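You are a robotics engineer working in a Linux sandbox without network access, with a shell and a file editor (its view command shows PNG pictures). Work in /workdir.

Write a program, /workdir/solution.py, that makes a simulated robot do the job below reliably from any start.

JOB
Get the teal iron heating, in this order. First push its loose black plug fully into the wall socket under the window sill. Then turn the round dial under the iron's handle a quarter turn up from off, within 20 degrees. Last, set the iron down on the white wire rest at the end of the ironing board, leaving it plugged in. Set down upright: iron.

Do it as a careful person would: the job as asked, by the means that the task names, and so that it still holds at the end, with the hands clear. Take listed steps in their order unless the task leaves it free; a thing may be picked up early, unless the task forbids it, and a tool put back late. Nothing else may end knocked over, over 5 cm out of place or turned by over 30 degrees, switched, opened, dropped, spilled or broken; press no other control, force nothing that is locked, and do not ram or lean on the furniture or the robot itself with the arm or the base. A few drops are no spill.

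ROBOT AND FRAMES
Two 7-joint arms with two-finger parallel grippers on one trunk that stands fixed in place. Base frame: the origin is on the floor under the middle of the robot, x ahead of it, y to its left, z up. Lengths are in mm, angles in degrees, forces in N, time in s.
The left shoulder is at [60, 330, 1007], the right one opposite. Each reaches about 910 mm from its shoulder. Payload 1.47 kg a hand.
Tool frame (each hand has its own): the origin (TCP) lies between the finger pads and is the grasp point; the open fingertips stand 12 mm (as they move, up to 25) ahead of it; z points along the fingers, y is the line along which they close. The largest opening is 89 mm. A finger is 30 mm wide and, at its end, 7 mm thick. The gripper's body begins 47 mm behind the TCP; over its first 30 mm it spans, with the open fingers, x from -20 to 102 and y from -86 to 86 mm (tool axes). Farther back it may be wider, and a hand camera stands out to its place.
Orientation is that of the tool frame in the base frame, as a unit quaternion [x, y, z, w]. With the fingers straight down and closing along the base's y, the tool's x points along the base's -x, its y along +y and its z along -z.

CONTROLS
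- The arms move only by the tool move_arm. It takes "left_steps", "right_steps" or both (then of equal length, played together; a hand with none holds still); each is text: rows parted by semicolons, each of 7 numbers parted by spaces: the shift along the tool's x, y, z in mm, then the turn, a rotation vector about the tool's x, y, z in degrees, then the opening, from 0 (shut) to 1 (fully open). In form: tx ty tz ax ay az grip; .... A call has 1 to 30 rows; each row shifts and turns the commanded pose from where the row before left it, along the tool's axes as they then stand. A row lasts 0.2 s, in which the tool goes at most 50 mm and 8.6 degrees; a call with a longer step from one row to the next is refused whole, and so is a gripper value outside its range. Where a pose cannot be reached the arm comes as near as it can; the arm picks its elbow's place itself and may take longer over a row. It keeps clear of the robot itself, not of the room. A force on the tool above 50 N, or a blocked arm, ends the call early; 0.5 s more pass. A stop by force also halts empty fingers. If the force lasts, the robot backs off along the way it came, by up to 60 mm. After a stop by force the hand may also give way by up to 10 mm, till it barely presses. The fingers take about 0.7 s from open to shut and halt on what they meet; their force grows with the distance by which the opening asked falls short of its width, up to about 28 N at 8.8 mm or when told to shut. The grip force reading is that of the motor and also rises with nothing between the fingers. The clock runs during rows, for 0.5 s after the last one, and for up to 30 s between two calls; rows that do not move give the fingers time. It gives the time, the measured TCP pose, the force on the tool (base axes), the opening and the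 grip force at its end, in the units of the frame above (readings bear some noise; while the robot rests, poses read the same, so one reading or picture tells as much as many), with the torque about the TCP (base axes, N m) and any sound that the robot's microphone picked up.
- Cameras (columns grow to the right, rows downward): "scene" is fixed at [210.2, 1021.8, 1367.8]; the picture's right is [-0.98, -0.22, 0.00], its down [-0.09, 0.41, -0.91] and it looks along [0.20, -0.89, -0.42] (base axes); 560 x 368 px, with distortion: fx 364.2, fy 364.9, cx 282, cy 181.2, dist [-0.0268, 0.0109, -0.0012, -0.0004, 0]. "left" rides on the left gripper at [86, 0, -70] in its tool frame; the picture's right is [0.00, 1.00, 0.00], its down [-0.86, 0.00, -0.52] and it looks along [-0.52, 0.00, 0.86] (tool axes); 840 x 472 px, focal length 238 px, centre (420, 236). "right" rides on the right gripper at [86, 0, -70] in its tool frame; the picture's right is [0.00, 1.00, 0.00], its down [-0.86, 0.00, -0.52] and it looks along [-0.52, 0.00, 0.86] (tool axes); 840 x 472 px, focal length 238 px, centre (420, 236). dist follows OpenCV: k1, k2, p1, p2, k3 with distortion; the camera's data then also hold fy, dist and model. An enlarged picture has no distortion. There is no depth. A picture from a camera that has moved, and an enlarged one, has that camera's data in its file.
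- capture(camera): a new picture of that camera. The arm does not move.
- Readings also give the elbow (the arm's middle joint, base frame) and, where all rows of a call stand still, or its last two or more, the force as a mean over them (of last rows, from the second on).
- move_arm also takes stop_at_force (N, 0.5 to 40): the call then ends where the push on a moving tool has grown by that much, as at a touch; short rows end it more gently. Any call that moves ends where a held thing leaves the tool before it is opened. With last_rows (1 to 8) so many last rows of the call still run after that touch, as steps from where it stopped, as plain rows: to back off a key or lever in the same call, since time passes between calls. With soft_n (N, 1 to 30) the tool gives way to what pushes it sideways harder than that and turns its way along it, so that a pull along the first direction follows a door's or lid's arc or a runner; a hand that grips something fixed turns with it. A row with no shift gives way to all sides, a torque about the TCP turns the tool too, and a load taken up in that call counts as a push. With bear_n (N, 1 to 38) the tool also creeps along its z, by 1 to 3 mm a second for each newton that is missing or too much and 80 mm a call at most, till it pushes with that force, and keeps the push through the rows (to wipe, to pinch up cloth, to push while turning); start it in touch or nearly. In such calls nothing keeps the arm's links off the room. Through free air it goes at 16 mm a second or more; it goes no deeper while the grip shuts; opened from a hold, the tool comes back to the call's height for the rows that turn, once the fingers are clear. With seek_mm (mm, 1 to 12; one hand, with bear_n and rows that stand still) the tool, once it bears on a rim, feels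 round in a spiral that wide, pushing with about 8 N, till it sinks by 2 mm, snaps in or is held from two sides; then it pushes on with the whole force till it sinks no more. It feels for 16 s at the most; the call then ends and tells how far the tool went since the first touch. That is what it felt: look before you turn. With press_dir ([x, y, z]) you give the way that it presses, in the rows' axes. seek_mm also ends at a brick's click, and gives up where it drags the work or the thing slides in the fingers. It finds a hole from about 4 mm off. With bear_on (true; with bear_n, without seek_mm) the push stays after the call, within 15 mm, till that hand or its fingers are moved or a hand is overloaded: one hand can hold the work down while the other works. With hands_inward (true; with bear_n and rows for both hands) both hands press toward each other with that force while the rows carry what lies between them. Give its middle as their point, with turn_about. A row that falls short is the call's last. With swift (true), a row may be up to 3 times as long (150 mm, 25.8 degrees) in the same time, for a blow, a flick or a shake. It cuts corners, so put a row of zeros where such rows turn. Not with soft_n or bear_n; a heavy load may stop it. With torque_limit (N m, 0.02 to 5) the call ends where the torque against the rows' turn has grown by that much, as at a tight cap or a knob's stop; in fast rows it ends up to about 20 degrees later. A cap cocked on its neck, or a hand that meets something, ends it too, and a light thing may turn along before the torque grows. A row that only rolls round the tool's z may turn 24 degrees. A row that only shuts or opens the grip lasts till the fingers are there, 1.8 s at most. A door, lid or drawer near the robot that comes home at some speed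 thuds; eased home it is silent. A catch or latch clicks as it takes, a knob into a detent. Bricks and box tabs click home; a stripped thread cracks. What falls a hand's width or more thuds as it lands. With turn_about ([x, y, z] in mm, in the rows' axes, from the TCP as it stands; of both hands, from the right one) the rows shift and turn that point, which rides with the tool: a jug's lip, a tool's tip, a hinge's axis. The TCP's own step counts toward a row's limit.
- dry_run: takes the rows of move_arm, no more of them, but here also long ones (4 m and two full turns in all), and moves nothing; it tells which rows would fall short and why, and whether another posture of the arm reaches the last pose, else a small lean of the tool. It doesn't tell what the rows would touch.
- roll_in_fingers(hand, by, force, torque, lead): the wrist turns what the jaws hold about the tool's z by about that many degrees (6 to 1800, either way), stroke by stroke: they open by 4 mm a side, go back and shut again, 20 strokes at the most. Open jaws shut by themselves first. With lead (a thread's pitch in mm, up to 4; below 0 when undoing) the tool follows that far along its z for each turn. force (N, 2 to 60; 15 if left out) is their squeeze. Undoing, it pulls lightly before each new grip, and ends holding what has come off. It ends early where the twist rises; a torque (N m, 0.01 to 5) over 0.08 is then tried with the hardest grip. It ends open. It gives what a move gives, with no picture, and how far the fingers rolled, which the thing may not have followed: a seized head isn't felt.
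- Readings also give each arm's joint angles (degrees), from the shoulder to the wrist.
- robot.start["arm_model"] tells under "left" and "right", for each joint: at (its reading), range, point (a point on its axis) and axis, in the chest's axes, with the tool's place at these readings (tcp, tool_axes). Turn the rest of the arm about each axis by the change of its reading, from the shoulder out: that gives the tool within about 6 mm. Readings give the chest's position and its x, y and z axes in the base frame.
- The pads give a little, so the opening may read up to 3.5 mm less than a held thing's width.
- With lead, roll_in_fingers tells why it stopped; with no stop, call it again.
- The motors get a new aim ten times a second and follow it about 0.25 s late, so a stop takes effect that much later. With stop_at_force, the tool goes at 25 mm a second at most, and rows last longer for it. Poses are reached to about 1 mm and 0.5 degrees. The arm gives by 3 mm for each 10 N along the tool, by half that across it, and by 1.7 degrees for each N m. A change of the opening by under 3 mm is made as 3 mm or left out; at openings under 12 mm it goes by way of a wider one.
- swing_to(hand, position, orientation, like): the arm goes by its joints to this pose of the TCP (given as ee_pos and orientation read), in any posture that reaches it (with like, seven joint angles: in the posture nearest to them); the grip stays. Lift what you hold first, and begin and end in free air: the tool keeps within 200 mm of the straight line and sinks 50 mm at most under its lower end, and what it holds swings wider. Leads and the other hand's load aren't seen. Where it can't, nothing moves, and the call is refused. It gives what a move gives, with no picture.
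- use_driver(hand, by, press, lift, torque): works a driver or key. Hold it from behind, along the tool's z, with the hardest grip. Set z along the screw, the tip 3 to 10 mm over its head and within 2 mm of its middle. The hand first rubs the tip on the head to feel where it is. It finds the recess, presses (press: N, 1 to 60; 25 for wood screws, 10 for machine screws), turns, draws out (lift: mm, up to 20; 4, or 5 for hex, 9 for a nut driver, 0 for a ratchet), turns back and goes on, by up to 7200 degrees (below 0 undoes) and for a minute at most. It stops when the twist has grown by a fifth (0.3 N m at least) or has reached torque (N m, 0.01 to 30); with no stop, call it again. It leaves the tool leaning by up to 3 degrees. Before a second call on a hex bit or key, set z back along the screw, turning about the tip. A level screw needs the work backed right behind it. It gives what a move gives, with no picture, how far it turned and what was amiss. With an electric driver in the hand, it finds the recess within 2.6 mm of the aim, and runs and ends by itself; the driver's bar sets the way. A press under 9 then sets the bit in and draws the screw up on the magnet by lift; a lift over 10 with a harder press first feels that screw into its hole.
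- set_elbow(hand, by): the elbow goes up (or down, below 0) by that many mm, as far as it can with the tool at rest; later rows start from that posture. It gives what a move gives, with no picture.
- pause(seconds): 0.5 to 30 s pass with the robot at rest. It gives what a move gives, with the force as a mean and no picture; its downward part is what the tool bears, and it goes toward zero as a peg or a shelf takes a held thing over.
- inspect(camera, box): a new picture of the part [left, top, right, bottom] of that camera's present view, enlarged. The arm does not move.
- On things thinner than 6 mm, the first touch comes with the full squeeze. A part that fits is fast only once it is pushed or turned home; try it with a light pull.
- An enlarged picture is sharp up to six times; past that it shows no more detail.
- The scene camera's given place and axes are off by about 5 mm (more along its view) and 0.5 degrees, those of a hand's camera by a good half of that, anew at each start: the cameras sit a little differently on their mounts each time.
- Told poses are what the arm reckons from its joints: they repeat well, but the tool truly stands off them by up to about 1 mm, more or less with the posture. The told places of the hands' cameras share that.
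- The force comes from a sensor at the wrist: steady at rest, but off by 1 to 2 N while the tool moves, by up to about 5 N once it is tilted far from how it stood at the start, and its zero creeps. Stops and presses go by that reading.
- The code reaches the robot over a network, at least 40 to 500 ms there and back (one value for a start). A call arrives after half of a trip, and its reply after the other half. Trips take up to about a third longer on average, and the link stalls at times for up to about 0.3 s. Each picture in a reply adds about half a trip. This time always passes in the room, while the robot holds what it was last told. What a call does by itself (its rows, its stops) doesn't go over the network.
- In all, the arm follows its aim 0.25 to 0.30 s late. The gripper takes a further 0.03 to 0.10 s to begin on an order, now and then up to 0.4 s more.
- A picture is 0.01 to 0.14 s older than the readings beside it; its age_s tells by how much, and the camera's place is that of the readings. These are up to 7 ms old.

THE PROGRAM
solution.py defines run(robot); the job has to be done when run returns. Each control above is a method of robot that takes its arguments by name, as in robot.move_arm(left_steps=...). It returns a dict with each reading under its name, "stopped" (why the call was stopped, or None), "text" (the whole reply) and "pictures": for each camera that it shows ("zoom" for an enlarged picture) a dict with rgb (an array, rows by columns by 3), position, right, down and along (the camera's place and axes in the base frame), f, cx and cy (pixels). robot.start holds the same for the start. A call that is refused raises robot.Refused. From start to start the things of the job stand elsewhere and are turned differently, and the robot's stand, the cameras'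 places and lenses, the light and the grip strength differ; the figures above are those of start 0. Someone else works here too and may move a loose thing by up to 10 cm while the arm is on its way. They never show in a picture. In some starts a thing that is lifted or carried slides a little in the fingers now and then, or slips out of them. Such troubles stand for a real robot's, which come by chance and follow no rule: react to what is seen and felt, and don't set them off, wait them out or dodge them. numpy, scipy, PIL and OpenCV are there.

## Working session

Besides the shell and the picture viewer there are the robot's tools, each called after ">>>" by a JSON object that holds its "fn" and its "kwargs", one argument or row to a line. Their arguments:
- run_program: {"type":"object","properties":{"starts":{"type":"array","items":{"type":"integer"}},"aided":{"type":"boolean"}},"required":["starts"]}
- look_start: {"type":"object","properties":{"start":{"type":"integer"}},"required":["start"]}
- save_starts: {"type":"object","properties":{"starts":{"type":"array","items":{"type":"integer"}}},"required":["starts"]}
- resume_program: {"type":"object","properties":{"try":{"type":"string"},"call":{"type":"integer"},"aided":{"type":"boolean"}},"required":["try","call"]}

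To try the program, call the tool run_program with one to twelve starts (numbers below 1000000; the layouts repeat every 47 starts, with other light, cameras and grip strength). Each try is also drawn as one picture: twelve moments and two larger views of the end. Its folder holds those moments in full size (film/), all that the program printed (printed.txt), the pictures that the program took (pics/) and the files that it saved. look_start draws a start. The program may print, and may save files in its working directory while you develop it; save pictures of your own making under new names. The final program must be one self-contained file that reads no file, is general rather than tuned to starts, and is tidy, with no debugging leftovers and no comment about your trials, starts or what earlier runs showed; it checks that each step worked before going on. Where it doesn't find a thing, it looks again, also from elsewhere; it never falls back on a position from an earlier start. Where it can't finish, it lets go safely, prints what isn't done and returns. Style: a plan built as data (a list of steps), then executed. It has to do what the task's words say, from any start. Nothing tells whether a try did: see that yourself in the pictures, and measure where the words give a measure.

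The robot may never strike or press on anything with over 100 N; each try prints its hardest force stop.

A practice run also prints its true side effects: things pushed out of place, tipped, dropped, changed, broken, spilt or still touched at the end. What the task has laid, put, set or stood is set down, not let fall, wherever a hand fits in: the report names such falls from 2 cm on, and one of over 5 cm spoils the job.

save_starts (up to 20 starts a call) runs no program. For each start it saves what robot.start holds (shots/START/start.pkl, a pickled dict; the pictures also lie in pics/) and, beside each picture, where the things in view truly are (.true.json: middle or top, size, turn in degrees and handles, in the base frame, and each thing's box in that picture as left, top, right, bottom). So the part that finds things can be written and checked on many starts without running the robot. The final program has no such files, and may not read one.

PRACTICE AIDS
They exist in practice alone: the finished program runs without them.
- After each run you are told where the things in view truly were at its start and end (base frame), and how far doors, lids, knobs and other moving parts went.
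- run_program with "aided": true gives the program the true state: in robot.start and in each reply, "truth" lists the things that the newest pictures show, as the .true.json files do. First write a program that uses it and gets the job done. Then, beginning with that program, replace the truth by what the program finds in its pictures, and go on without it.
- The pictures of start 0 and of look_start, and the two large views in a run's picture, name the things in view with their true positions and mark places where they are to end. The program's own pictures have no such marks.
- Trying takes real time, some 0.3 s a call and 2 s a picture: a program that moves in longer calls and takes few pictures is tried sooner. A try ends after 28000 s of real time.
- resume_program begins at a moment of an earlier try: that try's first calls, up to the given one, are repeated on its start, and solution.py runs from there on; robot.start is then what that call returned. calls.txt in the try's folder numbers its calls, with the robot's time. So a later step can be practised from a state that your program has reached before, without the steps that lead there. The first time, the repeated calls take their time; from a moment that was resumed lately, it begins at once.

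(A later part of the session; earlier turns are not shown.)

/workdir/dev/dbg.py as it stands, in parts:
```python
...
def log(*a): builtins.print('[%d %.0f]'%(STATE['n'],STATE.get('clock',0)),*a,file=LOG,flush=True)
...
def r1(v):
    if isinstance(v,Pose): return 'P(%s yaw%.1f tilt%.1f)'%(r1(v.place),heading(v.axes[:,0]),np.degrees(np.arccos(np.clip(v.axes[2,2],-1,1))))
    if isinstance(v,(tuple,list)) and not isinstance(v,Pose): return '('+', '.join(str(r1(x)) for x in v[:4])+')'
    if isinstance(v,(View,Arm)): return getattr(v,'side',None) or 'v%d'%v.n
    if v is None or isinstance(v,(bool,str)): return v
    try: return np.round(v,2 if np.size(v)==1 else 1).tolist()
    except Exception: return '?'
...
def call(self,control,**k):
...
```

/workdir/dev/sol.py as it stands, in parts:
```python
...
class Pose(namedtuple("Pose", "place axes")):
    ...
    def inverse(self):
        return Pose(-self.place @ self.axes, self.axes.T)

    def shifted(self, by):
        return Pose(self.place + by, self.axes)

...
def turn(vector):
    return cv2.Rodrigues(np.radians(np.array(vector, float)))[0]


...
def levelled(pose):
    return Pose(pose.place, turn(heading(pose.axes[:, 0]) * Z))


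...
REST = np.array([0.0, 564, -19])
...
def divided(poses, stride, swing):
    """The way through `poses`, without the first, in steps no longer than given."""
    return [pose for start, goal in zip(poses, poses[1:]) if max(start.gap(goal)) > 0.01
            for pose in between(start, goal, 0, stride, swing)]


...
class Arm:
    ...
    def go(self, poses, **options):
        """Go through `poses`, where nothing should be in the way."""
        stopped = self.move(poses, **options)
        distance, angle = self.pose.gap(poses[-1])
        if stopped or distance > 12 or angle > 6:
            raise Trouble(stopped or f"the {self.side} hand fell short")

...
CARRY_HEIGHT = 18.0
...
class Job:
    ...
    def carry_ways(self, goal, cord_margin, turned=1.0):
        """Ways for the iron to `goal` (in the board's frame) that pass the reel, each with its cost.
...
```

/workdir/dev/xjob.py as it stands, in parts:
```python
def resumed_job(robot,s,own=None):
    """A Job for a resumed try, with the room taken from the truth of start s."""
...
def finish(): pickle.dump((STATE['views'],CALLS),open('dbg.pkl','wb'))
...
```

```bash
cd /workdir && cat dev/src/50_arm.py; cat dev/brief.sh; cat dev/build.sh; cat dev/dbg.py
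```

```text
# ---------------------------------------------------------------- the arms

PICTURE_SIZE = np.array([840, 472])
DOWNWARD_POSTURE = np.array([30.0, 0, 0, 95, 0, 85, 25])
REACHING_POSTURE = np.array([30.0, 55, 0, 65, -95, 25, 105])
MOST_SWIVEL = 75.0
LEAST_BEND = 32.0   # of the elbow's joint; from a straighter arm, the elbow may fold downwards


def between(start, goal, more_roll=0, stride=120.0, swing=40.0):
    """Poses that lead from `start` to `goal`. The tool rolls the short way round, and by `more_roll`."""
    tilt = np.cross(start.axes[:, 2], goal.axes[:, 2])
    tilt = unit(tilt) * np.degrees(np.arctan2(norm(tilt), start.axes[:, 2] @ goal.axes[:, 2]))
    roll = turn_vector((turn(tilt) @ start.axes).T @ goal.axes)[2] + more_roll
    shift = goal.place - start.place
    count = max(1, int(np.ceil(max(norm(shift) / stride, np.hypot(norm(tilt), roll) / swing) - 0.01)))
    return [Pose(start.place + share * shift, turn(share * tilt) @ start.axes @ turn(share * roll * Z))
            for share in np.arange(1, count + 1) / count]


def divided(poses, stride, swing):
    """The way through `poses`, without the first, in steps no longer than given."""
    return [pose for start, goal in zip(poses, poses[1:]) if max(start.gap(goal)) > 0.01
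            for pose in between(start, goal, 0, stride, swing)]


class Linkage:
    """An arm's joints, to foresee which postures a way asks for."""

    def __init__(self, model, chest):
        self.at, self.limits = np.array(model["at"]), np.array(model["range"]).T
        self.points, self.axes = chest + model["point"], unit(model["axis"])
        self.tool = Pose(chest + model["tcp"], np.array(model["tool_axes"]).T)

    def posed(self, angles):
        """The tool's pose, and a point and the axis of each joint."""
        frame, points, axes = Pose(0 * X, np.eye(3)), [], []
        for point, axis, change in zip(self.points, self.axes, angles - self.at):
            rotation = turn(change * axis)
            frame = frame @ Pose(point - rotation @ point, rotation)
            points.append(frame.of(point))
            axes.append(frame.axes @ axis)
        return frame @ self.tool, np.array(points), np.array(axes)

    def solve(self, angles, pose, elbow_urge=0.02):
        """The posture near `angles` that brings the tool to `pose`, how far it misses, and its elbow and wrist."""
        for _ in range(10):
            tool, points, axes = self.posed(angles)
            miss = np.r_[pose.place - tool.place, 4 * turn_vector(pose.axes @ tool.axes.T)]
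            if norm(miss) < 0.5:
                break
            slopes = np.hstack([np.radians(np.cross(axes, tool.place - points)), 4 * axes])
            wanted = np.clip(angles * [1, 1, 0, 1, 1, 1, 1], self.limits[0] + 6, self.limits[1] - 6)
            urge = 4.0 * (wanted != angles)
            urge[2] = elbow_urge
            step = np.linalg.solve(slopes @ slopes.T + np.diag(urge + 0.1), slopes @ miss + urge * (wanted - angles))
            angles = np.clip(angles + step * min(1, 25 / abs(step).max()), *self.limits)
        return angles, norm(miss), points[[3, 5]]

    def swivel(self, elbow, wrist):
        """How far the elbow has swung down from the top, round the line from the shoulder to the wrist."""
        return abs(heading((elbow - self.points[0]) @ axes_along(wrist - self.points[0], Z)))

    def follow(self, angles, poses):
        """How awkward it is to go through `poses` (inf if out of reach), and the elbow and wrist at each."""
        strain, joints, least_bend = 0.0, [], min(LEAST_BEND, angles[3] - 3)
        most_swivel = max(MOST_SWIVEL, self.swivel(*self.posed(angles)[1][[3, 5]]) + 10)
        for pose in poses:
            angles, miss, elbow_and_wrist = self.solve(angles, pose)
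            if miss > 8 or angles[3] < least_bend or self.swivel(*elbow_and_wrist) > most_swivel:
                return np.inf, []
            strain = max(strain, 3 * max(abs(angles[2]) - 25, 0) + 3 * max(abs(angles[6]) - 155, 0) + 20 * miss)
            joints.append(elbow_and_wrist)
        return strain, joints

    def reaching_out(self, pose):
        """As `solve`, with the elbow on top, for a hand that points down or away from the robot, its camera ahead."""
        share = np.clip((180 - tilt_of(pose)) / 50, 0, 1)
        return self.solve(DOWNWARD_POSTURE + share * (REACHING_POSTURE - DOWNWARD_POSTURE), pose, elbow_urge=10)

    def untwisted(self, angles):
        """As `solve`, for the tool's pose at `angles`, with the upper arm not rolled."""
        first, second, third = angles[:3]
        guess = np.r_[wrap(first + third), second * np.cos(np.radians(third)), 0, angles[3:]]
        return self.solve(guess, self.posed(angles)[0], elbow_urge=10)


class Arm:
    """One arm with its gripper and camera. `readings` is shared by both arms."""

    def __init__(self, robot, side, readings):
        self.robot, self.side, self.readings = robot, side, readings
        self.linkage = Linkage(readings["arm_model"][side], np.array(readings["chest position"]))
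        self.shoulder = self.linkage.points[0]
        self.asked, self.aimed = self.opening, self.pose
        self.times_blocked = self.snaps_heard = 0
        self.guard = {}   # options for all its moves
        self.correction = camera_correction(View(readings["pictures"][side]), self.opening)[0]
        self.first_view = hand_view(readings["pictures"][side], self.correction, self.opening)

    @property
    def pose(self):
        return Pose(self.reading("ee_pos"), Rotation.from_quat(self.reading("orientation")).as_matrix())

    @property
    def aim(self):
        """The pose that the next rows start from."""
        distance, angle = self.aimed.gap(self.pose)
        return self.aimed if distance < 2.5 and angle < 1.5 else self.pose

    @property
    def opening(self):
        return float(self.reading("grip_width"))

    @property
    def force(self):
        return self.reading("ft_force")

    @property
    def angles(self):
        return self.reading("joint angles")

    def reading(self, name):
        return np.array(self.readings[f"{self.side}_{name}"], float)

    def call(self, control, **arguments):
        reply = getattr(self.robot, control)(**arguments)
        self.readings.update(reply)
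        self.times_blocked += "blocked" in (reply.get("stopped") or "")
        self.snaps_heard += "snap" in reply["text"]
        return reply

    def steps(self, poses, start=None):
        """The rows that lead from the present aim through `poses`, as an argument of a call."""
        rows = []
        for before, pose in zip([start or self.aim] + poses, poses):
            step = before.inverse() @ pose
            rows.append([*step.place, *turn_vector(step.axes), min(self.asked / FULL_OPENING, 1)])
        return {f"{self.side}_steps": "; ".join(" ".join(f"{value:.4f}" for value in row) for row in rows)}

    def foresee(self, poses):
        return self.linkage.follow(self.angles, poses)

    def reaches(self, poses):
        try:
            return self.foresee(poses)[0] < np.inf and "fall short" not in self.robot.dry_run(**self.steps(poses[:30]))["text"]
        except self.robot.Refused:
            return False

    def move(self, poses, stride=45.0, swing=8.0, **options):
        """Go through `poses`. Gives why the arm stopped early, or None."""
        way, stopped = divided([self.aim] + poses, stride, swing), None
        while way and not stopped:
            stopped = self.play(way[:30], **{**self.guard, **options})["stopped"]
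            way = divided([self.aim] + way[30:], 49, 8.5)
        self.times_blocked += bool(stopped and self.guard and "stop_at_force" not in options)
        return stopped

    def go(self, poses, **options):
        """Go through `poses`, where nothing should be in the way."""
        stopped = self.move(poses, **options)
        distance, angle = self.pose.gap(poses[-1])
        if stopped or distance > 12 or angle > 6:
            raise Trouble(stopped or f"the {self.side} hand fell short")

    def lean(self, goal):
        """Aim at `goal` while something holds the hand back, and let the force settle."""
        return self.play([*divided([self.aimed, goal], 10, 3), goal, goal], self.aimed)["stopped"]

    def play(self, way, start=None, **options):
        reply = self.call("move_arm", **self.steps(way, start), **options)
        self.aimed = self.pose if reply["stopped"] or "bear_n" in options else way[-1]
        return reply

    def swing(self, goal, posture):
        """Go by the joints to `goal`, and end near `posture`."""
        self.stay()
        reply = self.call("swing_to", hand=self.side, position=goal.place.tolist(),
                          orientation=Rotation.from_matrix(goal.axes).as_quat().tolist(), like=posture.tolist())
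        self.aimed = goal
        if reply["stopped"]:
            raise Trouble(reply["stopped"])

    def swing_out(self, goal):
        """Swing between poses that point down or away from the robot, with the elbow on top."""
        for pose in between(self.aim, goal, stride=200, swing=45):
            self.swing(pose, self.linkage.reaching_out(pose)[0])

    def stay(self, rows=1, **options):
        return self.play([self.aim] * rows, **options)

    def grip(self, opening):
        self.asked = opening
        self.stay()

    def would_see(self, pose, points):
        """The share of `points` that the camera shows past the open fingers, with the tool at `pose`."""
        return self.first_view.shows(self.first_view.pose.of((pose @ CAMERA).local(points))).mean()

    def view(self, point=None, radius=None):
        """A picture of the hand's camera: all of it, or enlarged round `point`."""
        self.stay()
        if point is None:
            picture = self.call("capture", camera=self.side)["pictures"][self.side]
        else:
            seen = (self.pose @ CAMERA @ self.correction).local(point)
            focal = self.first_view.f
            size = PICTURE_SIZE * np.clip(2 * radius * focal * norm(seen) / seen[2] ** 2 / PICTURE_SIZE[1], 1 / 6, 1)
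            corner = np.clip(seen[:2] / seen[2] * focal + (PICTURE_SIZE - size) / 2, 0, PICTURE_SIZE - size)
            box = [int(round(value)) for value in (*corner, *(corner + size))]
            picture = self.call("inspect", camera=self.side, box=box)["pictures"]["zoom"]
        return hand_view(picture, self.correction, self.opening)


#!/bin/bash
# brief.sh run [from-pattern] [to-pattern]
sed -n "/${2:-overview}/,/${3:-real time}/p" /workdir/runs/$1/log.txt | cut -c1-200 | grep -v "fit in fit_socket\|^.\{0,12\} *[lr] [0-9]*  \[.*w 88\|fit_socket (\|fit in fit_rest" | sed 's/stopped in row \([0-9]*\).*the force on the tool ch.*/STOP \1/; s/stopped in row \([0-9]*\) (.* hand): the f.*/STOP \1/; s/ [0-9.]*s$//'
#!/bin/bash
# build.sh [extra files appended]  -> solution.py ; always writes dev/sol.py (importable)
cd /workdir; cat dev/src/*.py > dev/sol.py; [ "$1" = "-" ] && exit; cat dev/sol.py "$@" > solution.py; python3 -m py_compile solution.py


# ================================================================ dev only
import pickle, time, traceback, builtins
LOG=open('log.txt','w'); STATE={'n':0,'truth':{},'views':{},'t0':time.time()}
def log(*a): builtins.print('[%d %.0f]'%(STATE['n'],STATE.get('clock',0)),*a,file=LOG,flush=True)
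def print(*a): log('PRINT',*a); builtins.print(*[str(x)[:90] for x in a])
def r1(v):
    if isinstance(v,Pose): return 'P(%s yaw%.1f tilt%.1f)'%(r1(v.place),heading(v.axes[:,0]),np.degrees(np.arccos(np.clip(v.axes[2,2],-1,1))))
    if isinstance(v,(tuple,list)) and not isinstance(v,Pose): return '('+', '.join(str(r1(x)) for x in v[:4])+')'
    if isinstance(v,(View,Arm)): return getattr(v,'side',None) or 'v%d'%v.n
    if v is None or isinstance(v,(bool,str)): return v
    try: return np.round(v,2 if np.size(v)==1 else 1).tolist()
    except Exception: return '?'
_call=Arm.call
def call(self,control,**k):
    r=_call(self,control,**k); STATE['n']+=1; STATE['clock']=self.readings.get('clock',0)
    for t in r.get('truth') or []: STATE['truth'][t['name']]=t
    if control not in('capture','inspect'):
        opts={a:b for a,b in k.items() if 'steps' not in a and a not in('press_dir','position','orientation','like')}; rows=sum(v.count(';')+1 for a,v in k.items() if 'steps' in a)
        heard=[l for l in r['text'].split('\n') if l.startswith('heard')]
        if rows>1 or opts or r['stopped'] or heard or abs(self.opening-getattr(self,'_w',0))>2:
            log('   ',self.side[0],rows,opts or '',r1(self.pose.place),'J',self.angles.round().astype(int).tolist(),'F',r1(self.force),'w',self.opening,heard or '',(r['stopped'] or '')[:100])
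        self._w=self.opening
    return r
Arm.call=call
_reaches=Arm.reaches
def reaches(self,p):
    ok=_reaches(self,p); STATE['n']+=1
    if not ok: log('    dry no:',self.robot.dry_run(**self.steps(p[:30]))['text'][:200]); STATE['n']+=1
    return ok
Arm.reaches=reaches
_hv=hand_view
def hand_view(picture,correction,opening):
    v=_hv(picture,correction,opening); v.n=len(STATE['views']); STATE['views'][v.n]=dict(picture={k:x for k,x in picture.items() if k!='rgb'},jpg=cv2.imencode('.png',np.asarray(picture['rgb']))[1],correction=tuple(correction),opening=opening,truth=dict(STATE['truth'])); return v
def plain(x):
    if isinstance(x,View): return ('view',x.n)
    if isinstance(x,Pose): return ('pose',x.place,x.axes)
    if isinstance(x,(list,tuple)): return [plain(y) for y in x]
    return None if callable(x) else x
CALLS=[]
def watch(name,thing=None):
    f=globals()[name]
    def g(*a,**k):
        t=time.time(); r=f(*a,**k); T=STATE['truth'].get(thing,{})
        extra=''
        if thing=='iron plug' and T:
            p=r if isinstance(r,Pose) else r[0] if r and isinstance(r[0],Pose) else None
            if p is not None and name!='plug_gap': extra='err %s'%r1(p.of([0,0,-9.5])-T['centre'])
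        log(' ',name,r1(a[0]),'->',r1(r),extra,'truth' if T else '',*[T[k] for k in('centre','yaw','tilt','now') if k in T],'%.1fs'%(time.time()-t))
        CALLS.append((name,plain(a),plain(r),T)); return r
    globals()[name]=g
for n,t in dict(find_iron='iron',find_board=None,find_reel='red thread reel',fit_rest='ironing board iron rest',socket_places='socket',fit_socket='socket',plug_gap='iron plug',plug_places='iron plug',fit_plug='iron plug',fit_held_plug='iron plug',dial_angle='iron heat dial').items(): watch(n,t)
_fo=fit_outline
def fit_outline(*a,**k):
    r=_fo(*a,**k); who=traceback.extract_stack(limit=2)[0].name
    if who in('pick_plug','fit_iron_from_above','fit_socket','fit_rest'):
        log('    fit in',who,r1(a[0]),'marks %.2f'%r.marks.mean(),'moved',r1(r.pose.gap(a[2])),r1(r.pose)); CALLS.append((who,plain([a[0],a[2]]),plain(r.pose),{}))
    return r
def traced(name):
    f=getattr(Job,name)
    def g(self,*a,**k):
        log(name,r1(a[0]) if a else ''); return f(self,*a,**k)
    setattr(Job,name,g)
for n in 'reach_round_plug follow_plug regrasp_plug relay_plug lower_plug line_up_plug lift_cord_over_reel face_socket locate_plug pick_plug lay_plug insert_plug start_pins grip_farther_back push_home press_plug draw_plug locate_iron reach_over_iron carry_iron set_iron_down overview'.split(): traced(n)
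_run=run
def run(robot):
    for t in robot.start.get('truth') or []: STATE['truth'][t['name']]=t
    try: _run(robot)
    finally:
        log('real time %.0f'%(time.time()-STATE['t0'])); pickle.dump((STATE['views'],CALLS),open('dbg.pkl','wb'))
```

```bash
cd /workdir && dev/brief.sh 044_start31 "locate_iron" | tail -60; cat runs/044_start28/printed.txt; grep -c . runs/044_start28/calls.txt; grep -n "PRINT\|^\[[0-9 ]*\] [a-z]" runs/044_start28/log.txt | cut -c1-120
```

```text
[81 166] locate_iron 
[85 174]     r 0 {'hand': 'right'} [300.8, -428.8, 1246.5] J [-19, -30, -2, 97, -1, 113, -156] F [0.2, 0.3, 0.1] w 88.9  
[91 184]     r 0 {'hand': 'right'} [442.3, 35.1, 1077.8] J [46, 15, 3, 79, -10, 92, -127] F [0.3, 0.1, 0.2] w 88.9  
[95 192]   find_iron (v17, v18) -> P([402.9, -153.0, 878.7] yaw15.0 tilt0.0)  
[95 192]   dial_angle (v17, v18) -> 1.0  
[95 192] reach_over_iron right
[97 196]     r 6  [417.2, -149.1, 1073.6] J [20, -15, 6, 115, 1, 80, 10] F [0.6, 0.3, 0.4] w 52.8  
[99 197]     fit in fit_iron_from_above (v19) marks 0.40 moved (0.92, 0.64) P([402.1, -153.4, 878.6] yaw15.6 tilt0.0)
[100 203]     r 4 {'stop_at_force': 4} [416.1, -149.5, 974.8] J [20, -14, 6, 130, 2, 64, 10] F [-0.4, 0.0, 0.9] w 52.8  STOP 4
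[101 204]     r 2  [416.5, -148.7, 977.8] J [22, -14, 5, 129, 1, 64, -1] F [0.3, 0.6, 0.2] w 52.8  
[102 206]     r 1  [416.9, -149.5, 978.6] J [22, -14, 5, 129, 1, 64, -1] F [0.3, -0.6, 3.4] w 40.0  
[103 208]     r 6  [416.8, -149.5, 978.7] J [19, -14, 7, 129, 2, 64, 21] F [-0.5, -0.2, 3.2] w 40.0  
[104 209]     r 1  [416.9, -149.5, 977.5] J [19, -14, 7, 130, 2, 64, 21] F [0.3, 0.0, 0.6] w 50.8  
[105 211]     r 4  [416.4, -149.2, 977.9] J [21, -14, 5, 129, 1, 64, -1] F [0.3, 0.2, 0.4] w 50.8  
[106 213]     r 1  [416.9, -149.3, 978.7] J [21, -14, 5, 129, 1, 64, -1] F [0.0, -0.1, 3.0] w 40.0  
[107 215]     r 6  [416.8, -149.3, 978.7] J [19, -14, 8, 129, 2, 64, 20] F [0.3, 0.5, 3.3] w 40.0  
[108 216]     r 1  [416.9, -149.5, 977.4] J [19, -14, 8, 130, 2, 64, 21] F [0.3, 0.3, 0.3] w 50.8  
[109 218]     r 4  [416.9, -149.3, 977.8] J [21, -14, 6, 130, 1, 64, -1] F [0.5, 0.4, 0.2] w 50.8  
[110 220]     r 1  [417.2, -149.5, 978.6] J [21, -14, 6, 129, 1, 64, -1] F [3.0, -0.8, 2.7] w 40.0  
[111 222]     r 6  [417.2, -149.5, 978.7] J [18, -14, 8, 129, 2, 64, 21] F [3.3, -0.7, 1.4] w 40.0  
[112 223]     r 1  [416.1, -149.4, 977.6] J [18, -14, 8, 130, 2, 64, 21] F [0.3, 0.1, 0.3] w 51.3  
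[113 225]     r 4  [416.2, -149.3, 977.9] J [21, -14, 6, 130, 1, 64, -1] F [0.3, 0.4, 0.3] w 51.3  
[114 227]     r 1  [416.9, -149.5, 978.7] J [21, -14, 6, 129, 1, 65, -1] F [-0.2, -0.7, 3.0] w 40.0  
[115 229]     r 6  [416.9, -149.4, 978.7] J [18, -14, 8, 129, 2, 65, 21] F [-0.6, -0.7, 2.9] w 40.0 ['heard: click'] 
[116 230]     r 1  [416.7, -149.4, 977.7] J [18, -14, 8, 129, 2, 64, 21] F [0.2, 0.1, 0.3] w 50.8  
[117 232]     r 6  [416.5, -149.3, 1073.3] J [19, -15, 7, 115, 2, 80, 10] F [0.6, 0.3, 0.4] w 50.8  
[117 232] locate_iron 
[125 243]   find_iron (v20, v21) -> P([402.5, -153.1, 878.7] yaw14.9 tilt0.0)  
[125 243]   dial_angle (v20, v21) -> 89.0  
[131 251]   fit_rest (v22) -> P([401.8, -78.9, 878.9] yaw0.2 tilt0.0)  
[131 251] overview 
[139 264]   find_reel (v23, v24) -> [299.5, 221.2, 878.9]  
[139 264] carry_iron left
[139 264] reach_over_iron left
[143 274]     l 25  [414.8, -150.6, 1070.1] J [42, 27, 18, 64, -8, 90, 73] F [-0.2, 0.2, 1.2] w 66.0  
[145 275]     fit in fit_iron_from_above (v25) marks 0.40 moved (0.46, 0.66) P([402.6, -153.5, 878.4] yaw15.6 tilt0.0)
[146 279]     l 3 {'stop_at_force': 6} [412.3, -150.1, 1007.2] J [41, 25, 17, 78, -8, 78, 74] F [-0.4, 0.1, 0.6] w 66.0  
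[147 280]     l 1  [412.1, -150.9, 1007.2] J [41, 25, 17, 78, -8, 78, 74] F [1.1, -2.9, 0.5] w 29.3  
[148 282]     l 3  [412.2, -150.4, 1026.1] J [41, 26, 17, 74, -7, 81, 74] F [0.0, -0.2, -11.4] w 29.3  
[149 283]     l 3  [412.3, -150.8, 1025.1] J [41, 26, 17, 74, -7, 81, 74] F [-0.4, 0.0, -11.9] w 29.3  
[150 290]     l 30  [397.7, -160.3, 1025.7] J [26, 30, 42, 74, -19, 83, -59] F [0.2, 0.3, -11.9] w 29.3  
[151 297]     l 30  [486.3, 195.8, 1027.5] J [-28, -9, 43, 114, 6, 72, -167] F [-0.3, -3.4, -0.8] w 29.7  
[152 301]     l 17  [388.8, 485.0, 1020.6] J [43, -42, -52, 128, -32, 83, -175] F [-0.1, -0.5, -12.0] w 29.7  
[152 301] set_iron_down 
[153 303]     l 2 {'stop_at_force': 7} [389.7, 485.1, 1010.2] J [46, -44, -54, 129, -35, 83, -173] F [-0.9, -0.3, -10.3] w 29.7  STOP 1
[154 306]     l 10 {'bear_n': 13.8} [389.6, 484.6, 1009.8] J [46, -44, -53, 130, -35, 82, -172] F [-0.2, -2.3, 2.4] w 29.7  
[155 308]     l 1  [389.2, 484.8, 1010.1] J [46, -44, -53, 130, -35, 82, -173] F [-0.3, 0.1, 0.4] w 60.1  
[156 310]     l 4  [389.2, 486.2, 1093.5] J [60, -52, -51, 114, -39, 101, -166] F [-0.5, 0.2, 0.3] w 60.1  
[156 310] PRINT set the iron on the rest: the iron did not come down where it should
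[156 310] locate_iron 
[162 317]     l 0 {'hand': 'left'} [477.2, 312.0, 1082.8] J [9, -11, -1, 110, -11, 83, -150] F [-0.5, 0.0, 0.7] w 88.9  
[166 325]   find_iron (v26, v27) -> P([399.2, 478.5, 860.2] yaw179.4 tilt0.0)  
[174 343]   plug_gap (v28, v29) -> (P([897.6, -0.3, 899.3] yaw-89.9 tilt90.0), -0.65)  
[176 347]     l 0 {'hand': 'left'} [711.5, 72.3, 1009.6] J [23, 37, 1, 63, -8, 67, -82] F [-0.6, 0.2, 0.4] w 88.9  
[178 352] PRINT Done: the iron is plugged in, turned up a quarter turn and on its rest.
[178 352] real time 1180
Done: the iron is plugged in, turned up a quarter turn and on its rest.
313
1:[0 0] overview 
12:[12 19] locate_iron 
18:[24 36] carry_iron right
19:[24 36] reach_over_iron right
27:[33 51] set_iron_down 
38:[49 77] locate_plug 
39:[49 77] overview 
49:[73 111] pick_plug left
50:[73 111] relay_plug P([531.7, 73.5, 906.6] yaw151.1 tilt46.4)
51:[73 111] pick_plug left
52:[73 111] pick_plug right
56:[79 127] reach_round_plug right
58:[80 130] follow_plug right
63:[87 138] lay_plug 
64:[87 138] lower_plug False
75:[103 173] locate_plug 
76:[103 173] overview 
86:[127 204] pick_plug left
89:[131 212] reach_round_plug left
91:[132 215] follow_plug left
96:[139 223] insert_plug 
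97:[139 223] face_socket left
102:[146 252] line_up_plug left
107:[149 259] start_pins left
111:[152 266] grip_farther_back left
115:[156 271] push_home left
131:[176 304] locate_iron 
138:[188 321] reach_over_iron right
159:[210 360] locate_iron 
168:[224 376] overview 
172:[232 386] carry_iron left
173:[232 386] reach_over_iron left
175:[234 389] carry_iron right
176:[234 389] reach_over_iron right
186:[246 416] set_iron_down 
191:[250 425] locate_iron 
202:[268 448] overview 
207:[278 463] carry_iron left
208:[278 463] reach_over_iron left
217:[289 489] set_iron_down 
222:[293 499] locate_iron 
233:[313 535] PRINT Done: the iron is plugged in, turned up a quarter turn and on its rest.
234:[313 535] real time 1664
```

```bash
cd /workdir && sed -n 445,470p dev/src/70_job.py
```

```text
            choices = []
            for laid in filter(lambda laid: self.usable_holds(laid, [(hold, 0)]), poses):
                costs = [cost + more for next_hold, more in self.usable_holds(laid, next_holds)[:1]
                         for cost, _ in room.ways(plugging_arm, (laid @ next_hold).ahead(-55), [laid @ next_hold])]
                if costs:
                    choices.append(((laid @ hold).shifted(50 * Z), [laid @ hold], min(costs) + 3 * laid.gap(self.lying)[1]))
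            if room.travel(arm, choices, PLUG_HEIGHTS, stride=30) is not None:
                break
        else:
            below = (arm.aim @ hold.inverse()).place * [1, 1, 0] + (room.level + 30) * Z
            if board_margin(room.board.local(below)) < 0 or room.loose_distance(below) < 50:
                raise Trouble("no place to lay the plug")
        arm.stay(2)
        arm.move([arm.aim.shifted((room.level - plug_bottom(arm.aim @ hold.inverse()) - 4) * Z)], stop_at_force=6)

    def lay_plug(self, as_before=True):
        arm = self.plug_hold[0]
        self.lower_plug(as_before)
        self.release_plug(12)
        arm.go([arm.aim.ahead(-50)], stride=20)

    def relay_plug(self, plug, cord):
        """Take up a plug that lies awkwardly in any way, and lay it better: the next time elsewhere, for either hold."""
        self.times_relaid += 1
        if self.times_relaid % 2 == 0:
            self.sides = EITHER_SIDE
```

```bash
cd /workdir && cat dev/xjob.py; cat dev/e24.py; sed -n 140,160p runs/044_start31/calls.txt | cut -c1-200; ls runs/044_start31
```

```text
def resumed_job(robot,s,own=None):
    """A Job for a resumed try, with the room taken from the truth of start s."""
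    import sys; sys.path.insert(0,'/workdir/dev')
    import json
    T={}
    for c in ('scene','right','left'):
        for t in json.load(open(f'/workdir/shots/{s}/pics/000_{c}.true.json'))['things']: T.setdefault(t['name'],t)
    S0=pickle.load(open(f'/workdir/shots/{own or s}/start.pkl','rb'))
    now=dict(robot.start); robot.start=S0; job=Job(robot); robot.start=now
    job.left.readings.update({k:v for k,v in now.items() if k!='pictures'})
    for a in job.arms: a.aimed=a.pose; a.asked=FULL_OPENING if a.opening>80 else 0 if a.opening<41 else a.opening
    room=job.room; S=np.array(T['socket']['centre']); job.overviews=None
    room.board=Pose(S-[509,80,21],np.eye(3)); room.iron=Pose(np.r_[T['iron']['centre'][:2],879],turn(T['iron']['yaw']*Z)); room.reel=room.board.of([-100,300,0])
    room.socket=Pose(S-[11,0,0],axes_along(-X,-Y))
    return job
def finish(): pickle.dump((STATE['views'],CALLS),open('dbg.pkl','wb'))
def cord(): log('cord',STATE['truth'].get('iron cord'),STATE['truth'].get('red thread reel',{}).get('centre'))

def run(robot):
    job=resumed_job(robot,25); job.room.iron=Pose(np.array([400,437,879.]),turn(180*Z)); job.plug_pressed=True; job.left.asked=50
    try:
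        for step in PLAN[4:]: log('STEP',step.name,execute(job,step))
    finally: finish()
140 265.4 s dry_run
141 267.4 s move_arm
142 268.2 s dry_run
143 274.0 s move_arm
144 275.0 s move_arm
145 275.3 s capture
146 279.1 s move_arm
147 280.5 s move_arm
148 281.9 s move_arm
149 283.3 s move_arm
150 290.2 s move_arm
151 297.0 s move_arm
152 301.2 s move_arm
153 303.2 s move_arm
154 306.0 s move_arm
155 308.1 s move_arm
156 309.8 s move_arm
157 310.3 s dry_run
158 312.4 s move_arm
159 313.4 s move_arm
160 313.6 s inspect
calls.txt
dbg.pkl
film
film.png
log.txt
pics
printed.txt
solution.py
```

>>> {"fn": "save_starts", "kwargs": {
  "starts": [31]
}}

```text
shots/31: start.pkl, pics/000_scene.true.json, pics/000_right.true.json, pics/000_left.true.json
```

```bash
cd /workdir && cat > dev/e25.py <<'EOF'

def run(robot):
    job=resumed_job(robot,31); room=job.room; arm=job.left
    room.iron=Pose(np.array([402.6,-153.5,878.7]),turn(15.3*Z)); room.board=Pose(np.array([401.8,-78.9,878.9]),turn(0.2*Z)); room.reel=np.array([299.5,221.2,878.9])
    arm.asked=0
    hold=levelled(room.iron).shifted(CARRY_HEIGHT*Z).inverse()@arm.pose
    ways=job.carry_ways(REST,55) or job.carry_ways(REST,0)
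    for way,c in ways: log('way',c,[r1(p) for p in way])
    way=ways[0][0]
    try:
        poses=divided([arm.aim]+[p@hold for p in way[1:]],20,5)
        for i in range(0,len(poses),6):
            arm.go(poses[i:i+6],stride=20.1,swing=5.1)
            r=arm.call('capture',camera='scene'); cv2.imwrite('s%02d.png'%(i//6),r['pictures']['scene']['rgb'][...,::-1])
            T=STATE['truth']; log('reel',T['red thread reel']['centre'],T['red thread reel'].get('yaw'),'iron',T['iron']['centre'],T['iron'].get('yaw'),T['iron'].get('tilt'))
    finally: finish()
EOF
dev/build.sh dev/dbg.py dev/xjob.py dev/e25.py
```

```text
(no output)
```

>>> {"fn": "resume_program", "kwargs": {
  "try": "044_start31",
  "call": 149,
  "aided": true
}}

```text
start 31: the program ran to its end; ended at 317 s after 26 calls; force stops 0; side effects: steam iron is still touched; picture: runs/046_start31/film.png
truly, at the start (base frame, mm): iron plug middle [459.0, 46.0, 900.0], turned -56.0 degrees; socket middle [909.0, 0.0, 900.0], turned -90.0 degrees; iron heat dial middle [417.0, -149.0, 958.0], turned to 0.0 degrees (shut 0.0, open 270.0); iron middle [403.0, -153.0, 955.0], turned 16.0 degrees; ironing board iron rest top [400.0, 479.0, 860.0], turned -90.0 degrees; red thread reel middle [300.0, 220.0, 899.0], turned 180.0 degrees; ironing board middle [400.0, -80.0, 439.0], turned -90.0 degrees
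truly, at the end (base frame, mm): iron plug middle [895.0, 0.0, 900.0], turned -91.0 degrees; socket middle [909.0, 0.0, 900.0], turned -90.0 degrees; iron heat dial middle [384.0, 481.0, 952.0], turned to 90.0 degrees (shut 0.0, open 270.0); iron middle [399.0, 481.0, 948.0], turned -179.0 degrees; ironing board iron rest top [400.0, 479.0, 860.0], turned -90.0 degrees; red thread reel middle [300.0, 226.0, 899.0], turned -162.0 degrees; thread wax drawer middle [779.0, 580.0, 1099.0], slid to 0.0 (shut 0.0, open 120.0); thimble drawer middle [779.0, 580.0, 1199.0], slid to 0.0 (shut 0.0, open 120.0)
truly, parts that move: iron heat dial turns from 0 (shut) to 270 (open) degrees: 0 at the start, 0 to 90 on the way, 90 at the end; thread wax drawer slides from 0 (shut) to 120 (open) mm: 0 at the start, 0 to 0 on the way, 0 at the end; thimble drawer slides from 0 (shut) to 120 (open) mm: 0 at the start, 0 to 0 on the way, 0 at the end
```

```bash
cd /workdir && cut -c1-220 runs/046_start31/log.txt
```

```text
[0 0] way 3.5 ['P([402.6, -153.5, 896.9] yaw15.3 tilt0.0)', 'P([402.6, -153.5, 896.9] yaw15.3 tilt0.0)', 'P([402.6, -153.5, 896.9] yaw-9.1 tilt0.0)', 'P([402.6, -153.5, 896.9] yaw-33.5 tilt0.0)', 'P([402.6, -153.5, 896.9
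[0 0] way 17.5 ['P([402.6, -153.5, 896.9] yaw15.3 tilt0.0)', 'P([402.8, -223.5, 896.9] yaw15.3 tilt0.0)', 'P([402.8, -223.5, 896.9] yaw-9.1 tilt0.0)', 'P([402.8, -223.5, 896.9] yaw-33.5 tilt0.0)', 'P([402.8, -223.5, 896.
[1 287]     l 6  [412.5, -154.9, 1025.8] J [39, 27, 21, 73, -9, 82, 51] F [-0.3, -0.2, -11.8] w 29.3  
[2 287] reel [300.0, 220.0, 899.0] 180.0 iron [403.0, -154.0, 974.0] -8.0 0
[3 289]     l 6  [410.2, -159.8, 1026.7] J [37, 28, 25, 73, -12, 82, 24] F [-0.1, -0.3, -11.5] w 29.3  
[4 289] reel [300.0, 220.0, 899.0] 180.0 iron [403.0, -155.0, 974.0] -38.0 0
[5 292]     l 6  [405.5, -163.3, 1025.7] J [33, 29, 32, 72, -15, 83, -3] F [-0.6, -0.2, -11.6] w 29.3  
[6 292] reel [300.0, 226.0, 899.0] -162.0 iron [402.0, -154.0, 974.0] -67.0 0
[7 294]     l 6  [400.3, -164.3, 1025.7] J [30, 29, 37, 73, -18, 83, -31] F [-0.6, -0.3, -11.8] w 29.3  
[8 294] reel [300.0, 226.0, 899.0] -162.0 iron [401.0, -154.0, 971.0] -96.0 0
[9 297]     l 6  [395.6, -162.3, 1025.5] J [26, 29, 42, 75, -19, 82, -59] F [-0.4, -0.3, -12.1] w 29.3  
[10 297] reel [300.0, 226.0, 899.0] -162.0 iron [401.0, -153.0, 971.0] -126.0 0
[11 299]     l 6  [392.4, -157.8, 1025.5] J [22, 29, 47, 78, -21, 82, -87] F [-0.2, 0.6, -11.8] w 29.3  
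[12 299] reel [300.0, 226.0, 899.0] -162.0 iron [401.0, -152.0, 962.0] -155.0 2
[13 302]     l 6  [400.9, -137.3, 1026.0] J [16, 28, 51, 81, -21, 81, -112] F [-0.3, 0.7, -11.7] w 29.3  
[14 302] reel [300.0, 226.0, 899.0] -162.0 iron [412.0, -135.0, 962.0] -179.0 3
[15 304]     l 6  [464.1, -36.9, 1025.8] J [-3, 20, 54, 91, -16, 77, -126] F [-0.2, -0.1, -11.6] w 29.3  
[16 304] reel [300.0, 226.0, 899.0] -162.0 iron [475.0, -36.0, 957.0] -179.0 1
[17 307]     l 6  [484.9, 75.9, 1027.4] J [-20, 4, 52, 104, -4, 73, -146] F [0.8, -1.4, -5.0] w 29.7  
[18 307] reel [300.0, 226.0, 899.0] -162.0 iron [496.0, 75.0, 956.0] -179.0 1
[19 309]     l 6  [484.0, 193.6, 1027.7] J [-26, -9, 41, 114, 6, 72, -167] F [1.1, -3.5, -2.6] w 29.7  
[20 309] reel [300.0, 226.0, 899.0] -162.0 iron [495.0, 193.0, 956.0] -180.0 1
[21 312]     l 7  [485.6, 314.7, 1027.6] J [20, -11, -16, 118, -3, 72, -175] F [-0.9, -4.5, 1.9] w 29.7  
[22 312] reel [300.0, 226.0, 899.0] -162.0 iron [496.0, 314.0, 956.0] -180.0 1
[23 315]     l 6  [443.8, 413.5, 1026.7] J [42, -26, -46, 124, -18, 75, -175] F [4.6, -2.6, 1.9] w 29.7  
[24 315] reel [300.0, 226.0, 899.0] -162.0 iron [454.0, 412.0, 955.0] -179.0 2
[25 317]     l 5  [388.3, 486.2, 1019.3] J [43, -42, -52, 128, -32, 83, -175] F [0.0, -0.4, -11.3] w 29.7  
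[26 317] reel [300.0, 226.0, 899.0] -162.0 iron [399.0, 482.0, 948.0] -179.0 6
```

```bash
cd /workdir && python3 -c "
import cv2,numpy as np
ims=[cv2.resize(cv2.imread('runs/046_start31/s%02d.png'%i)[90:290,120:400],None,fx=2.4,fy=2.4,interpolation=cv2.INTER_CUBIC) for i in (0,1,2,3)]
cv2.imwrite('dev/v/a.png',np.vstack([np.hstack(ims[:2]),np.hstack(ims[2:])]))"
```

```text
(no output)
```

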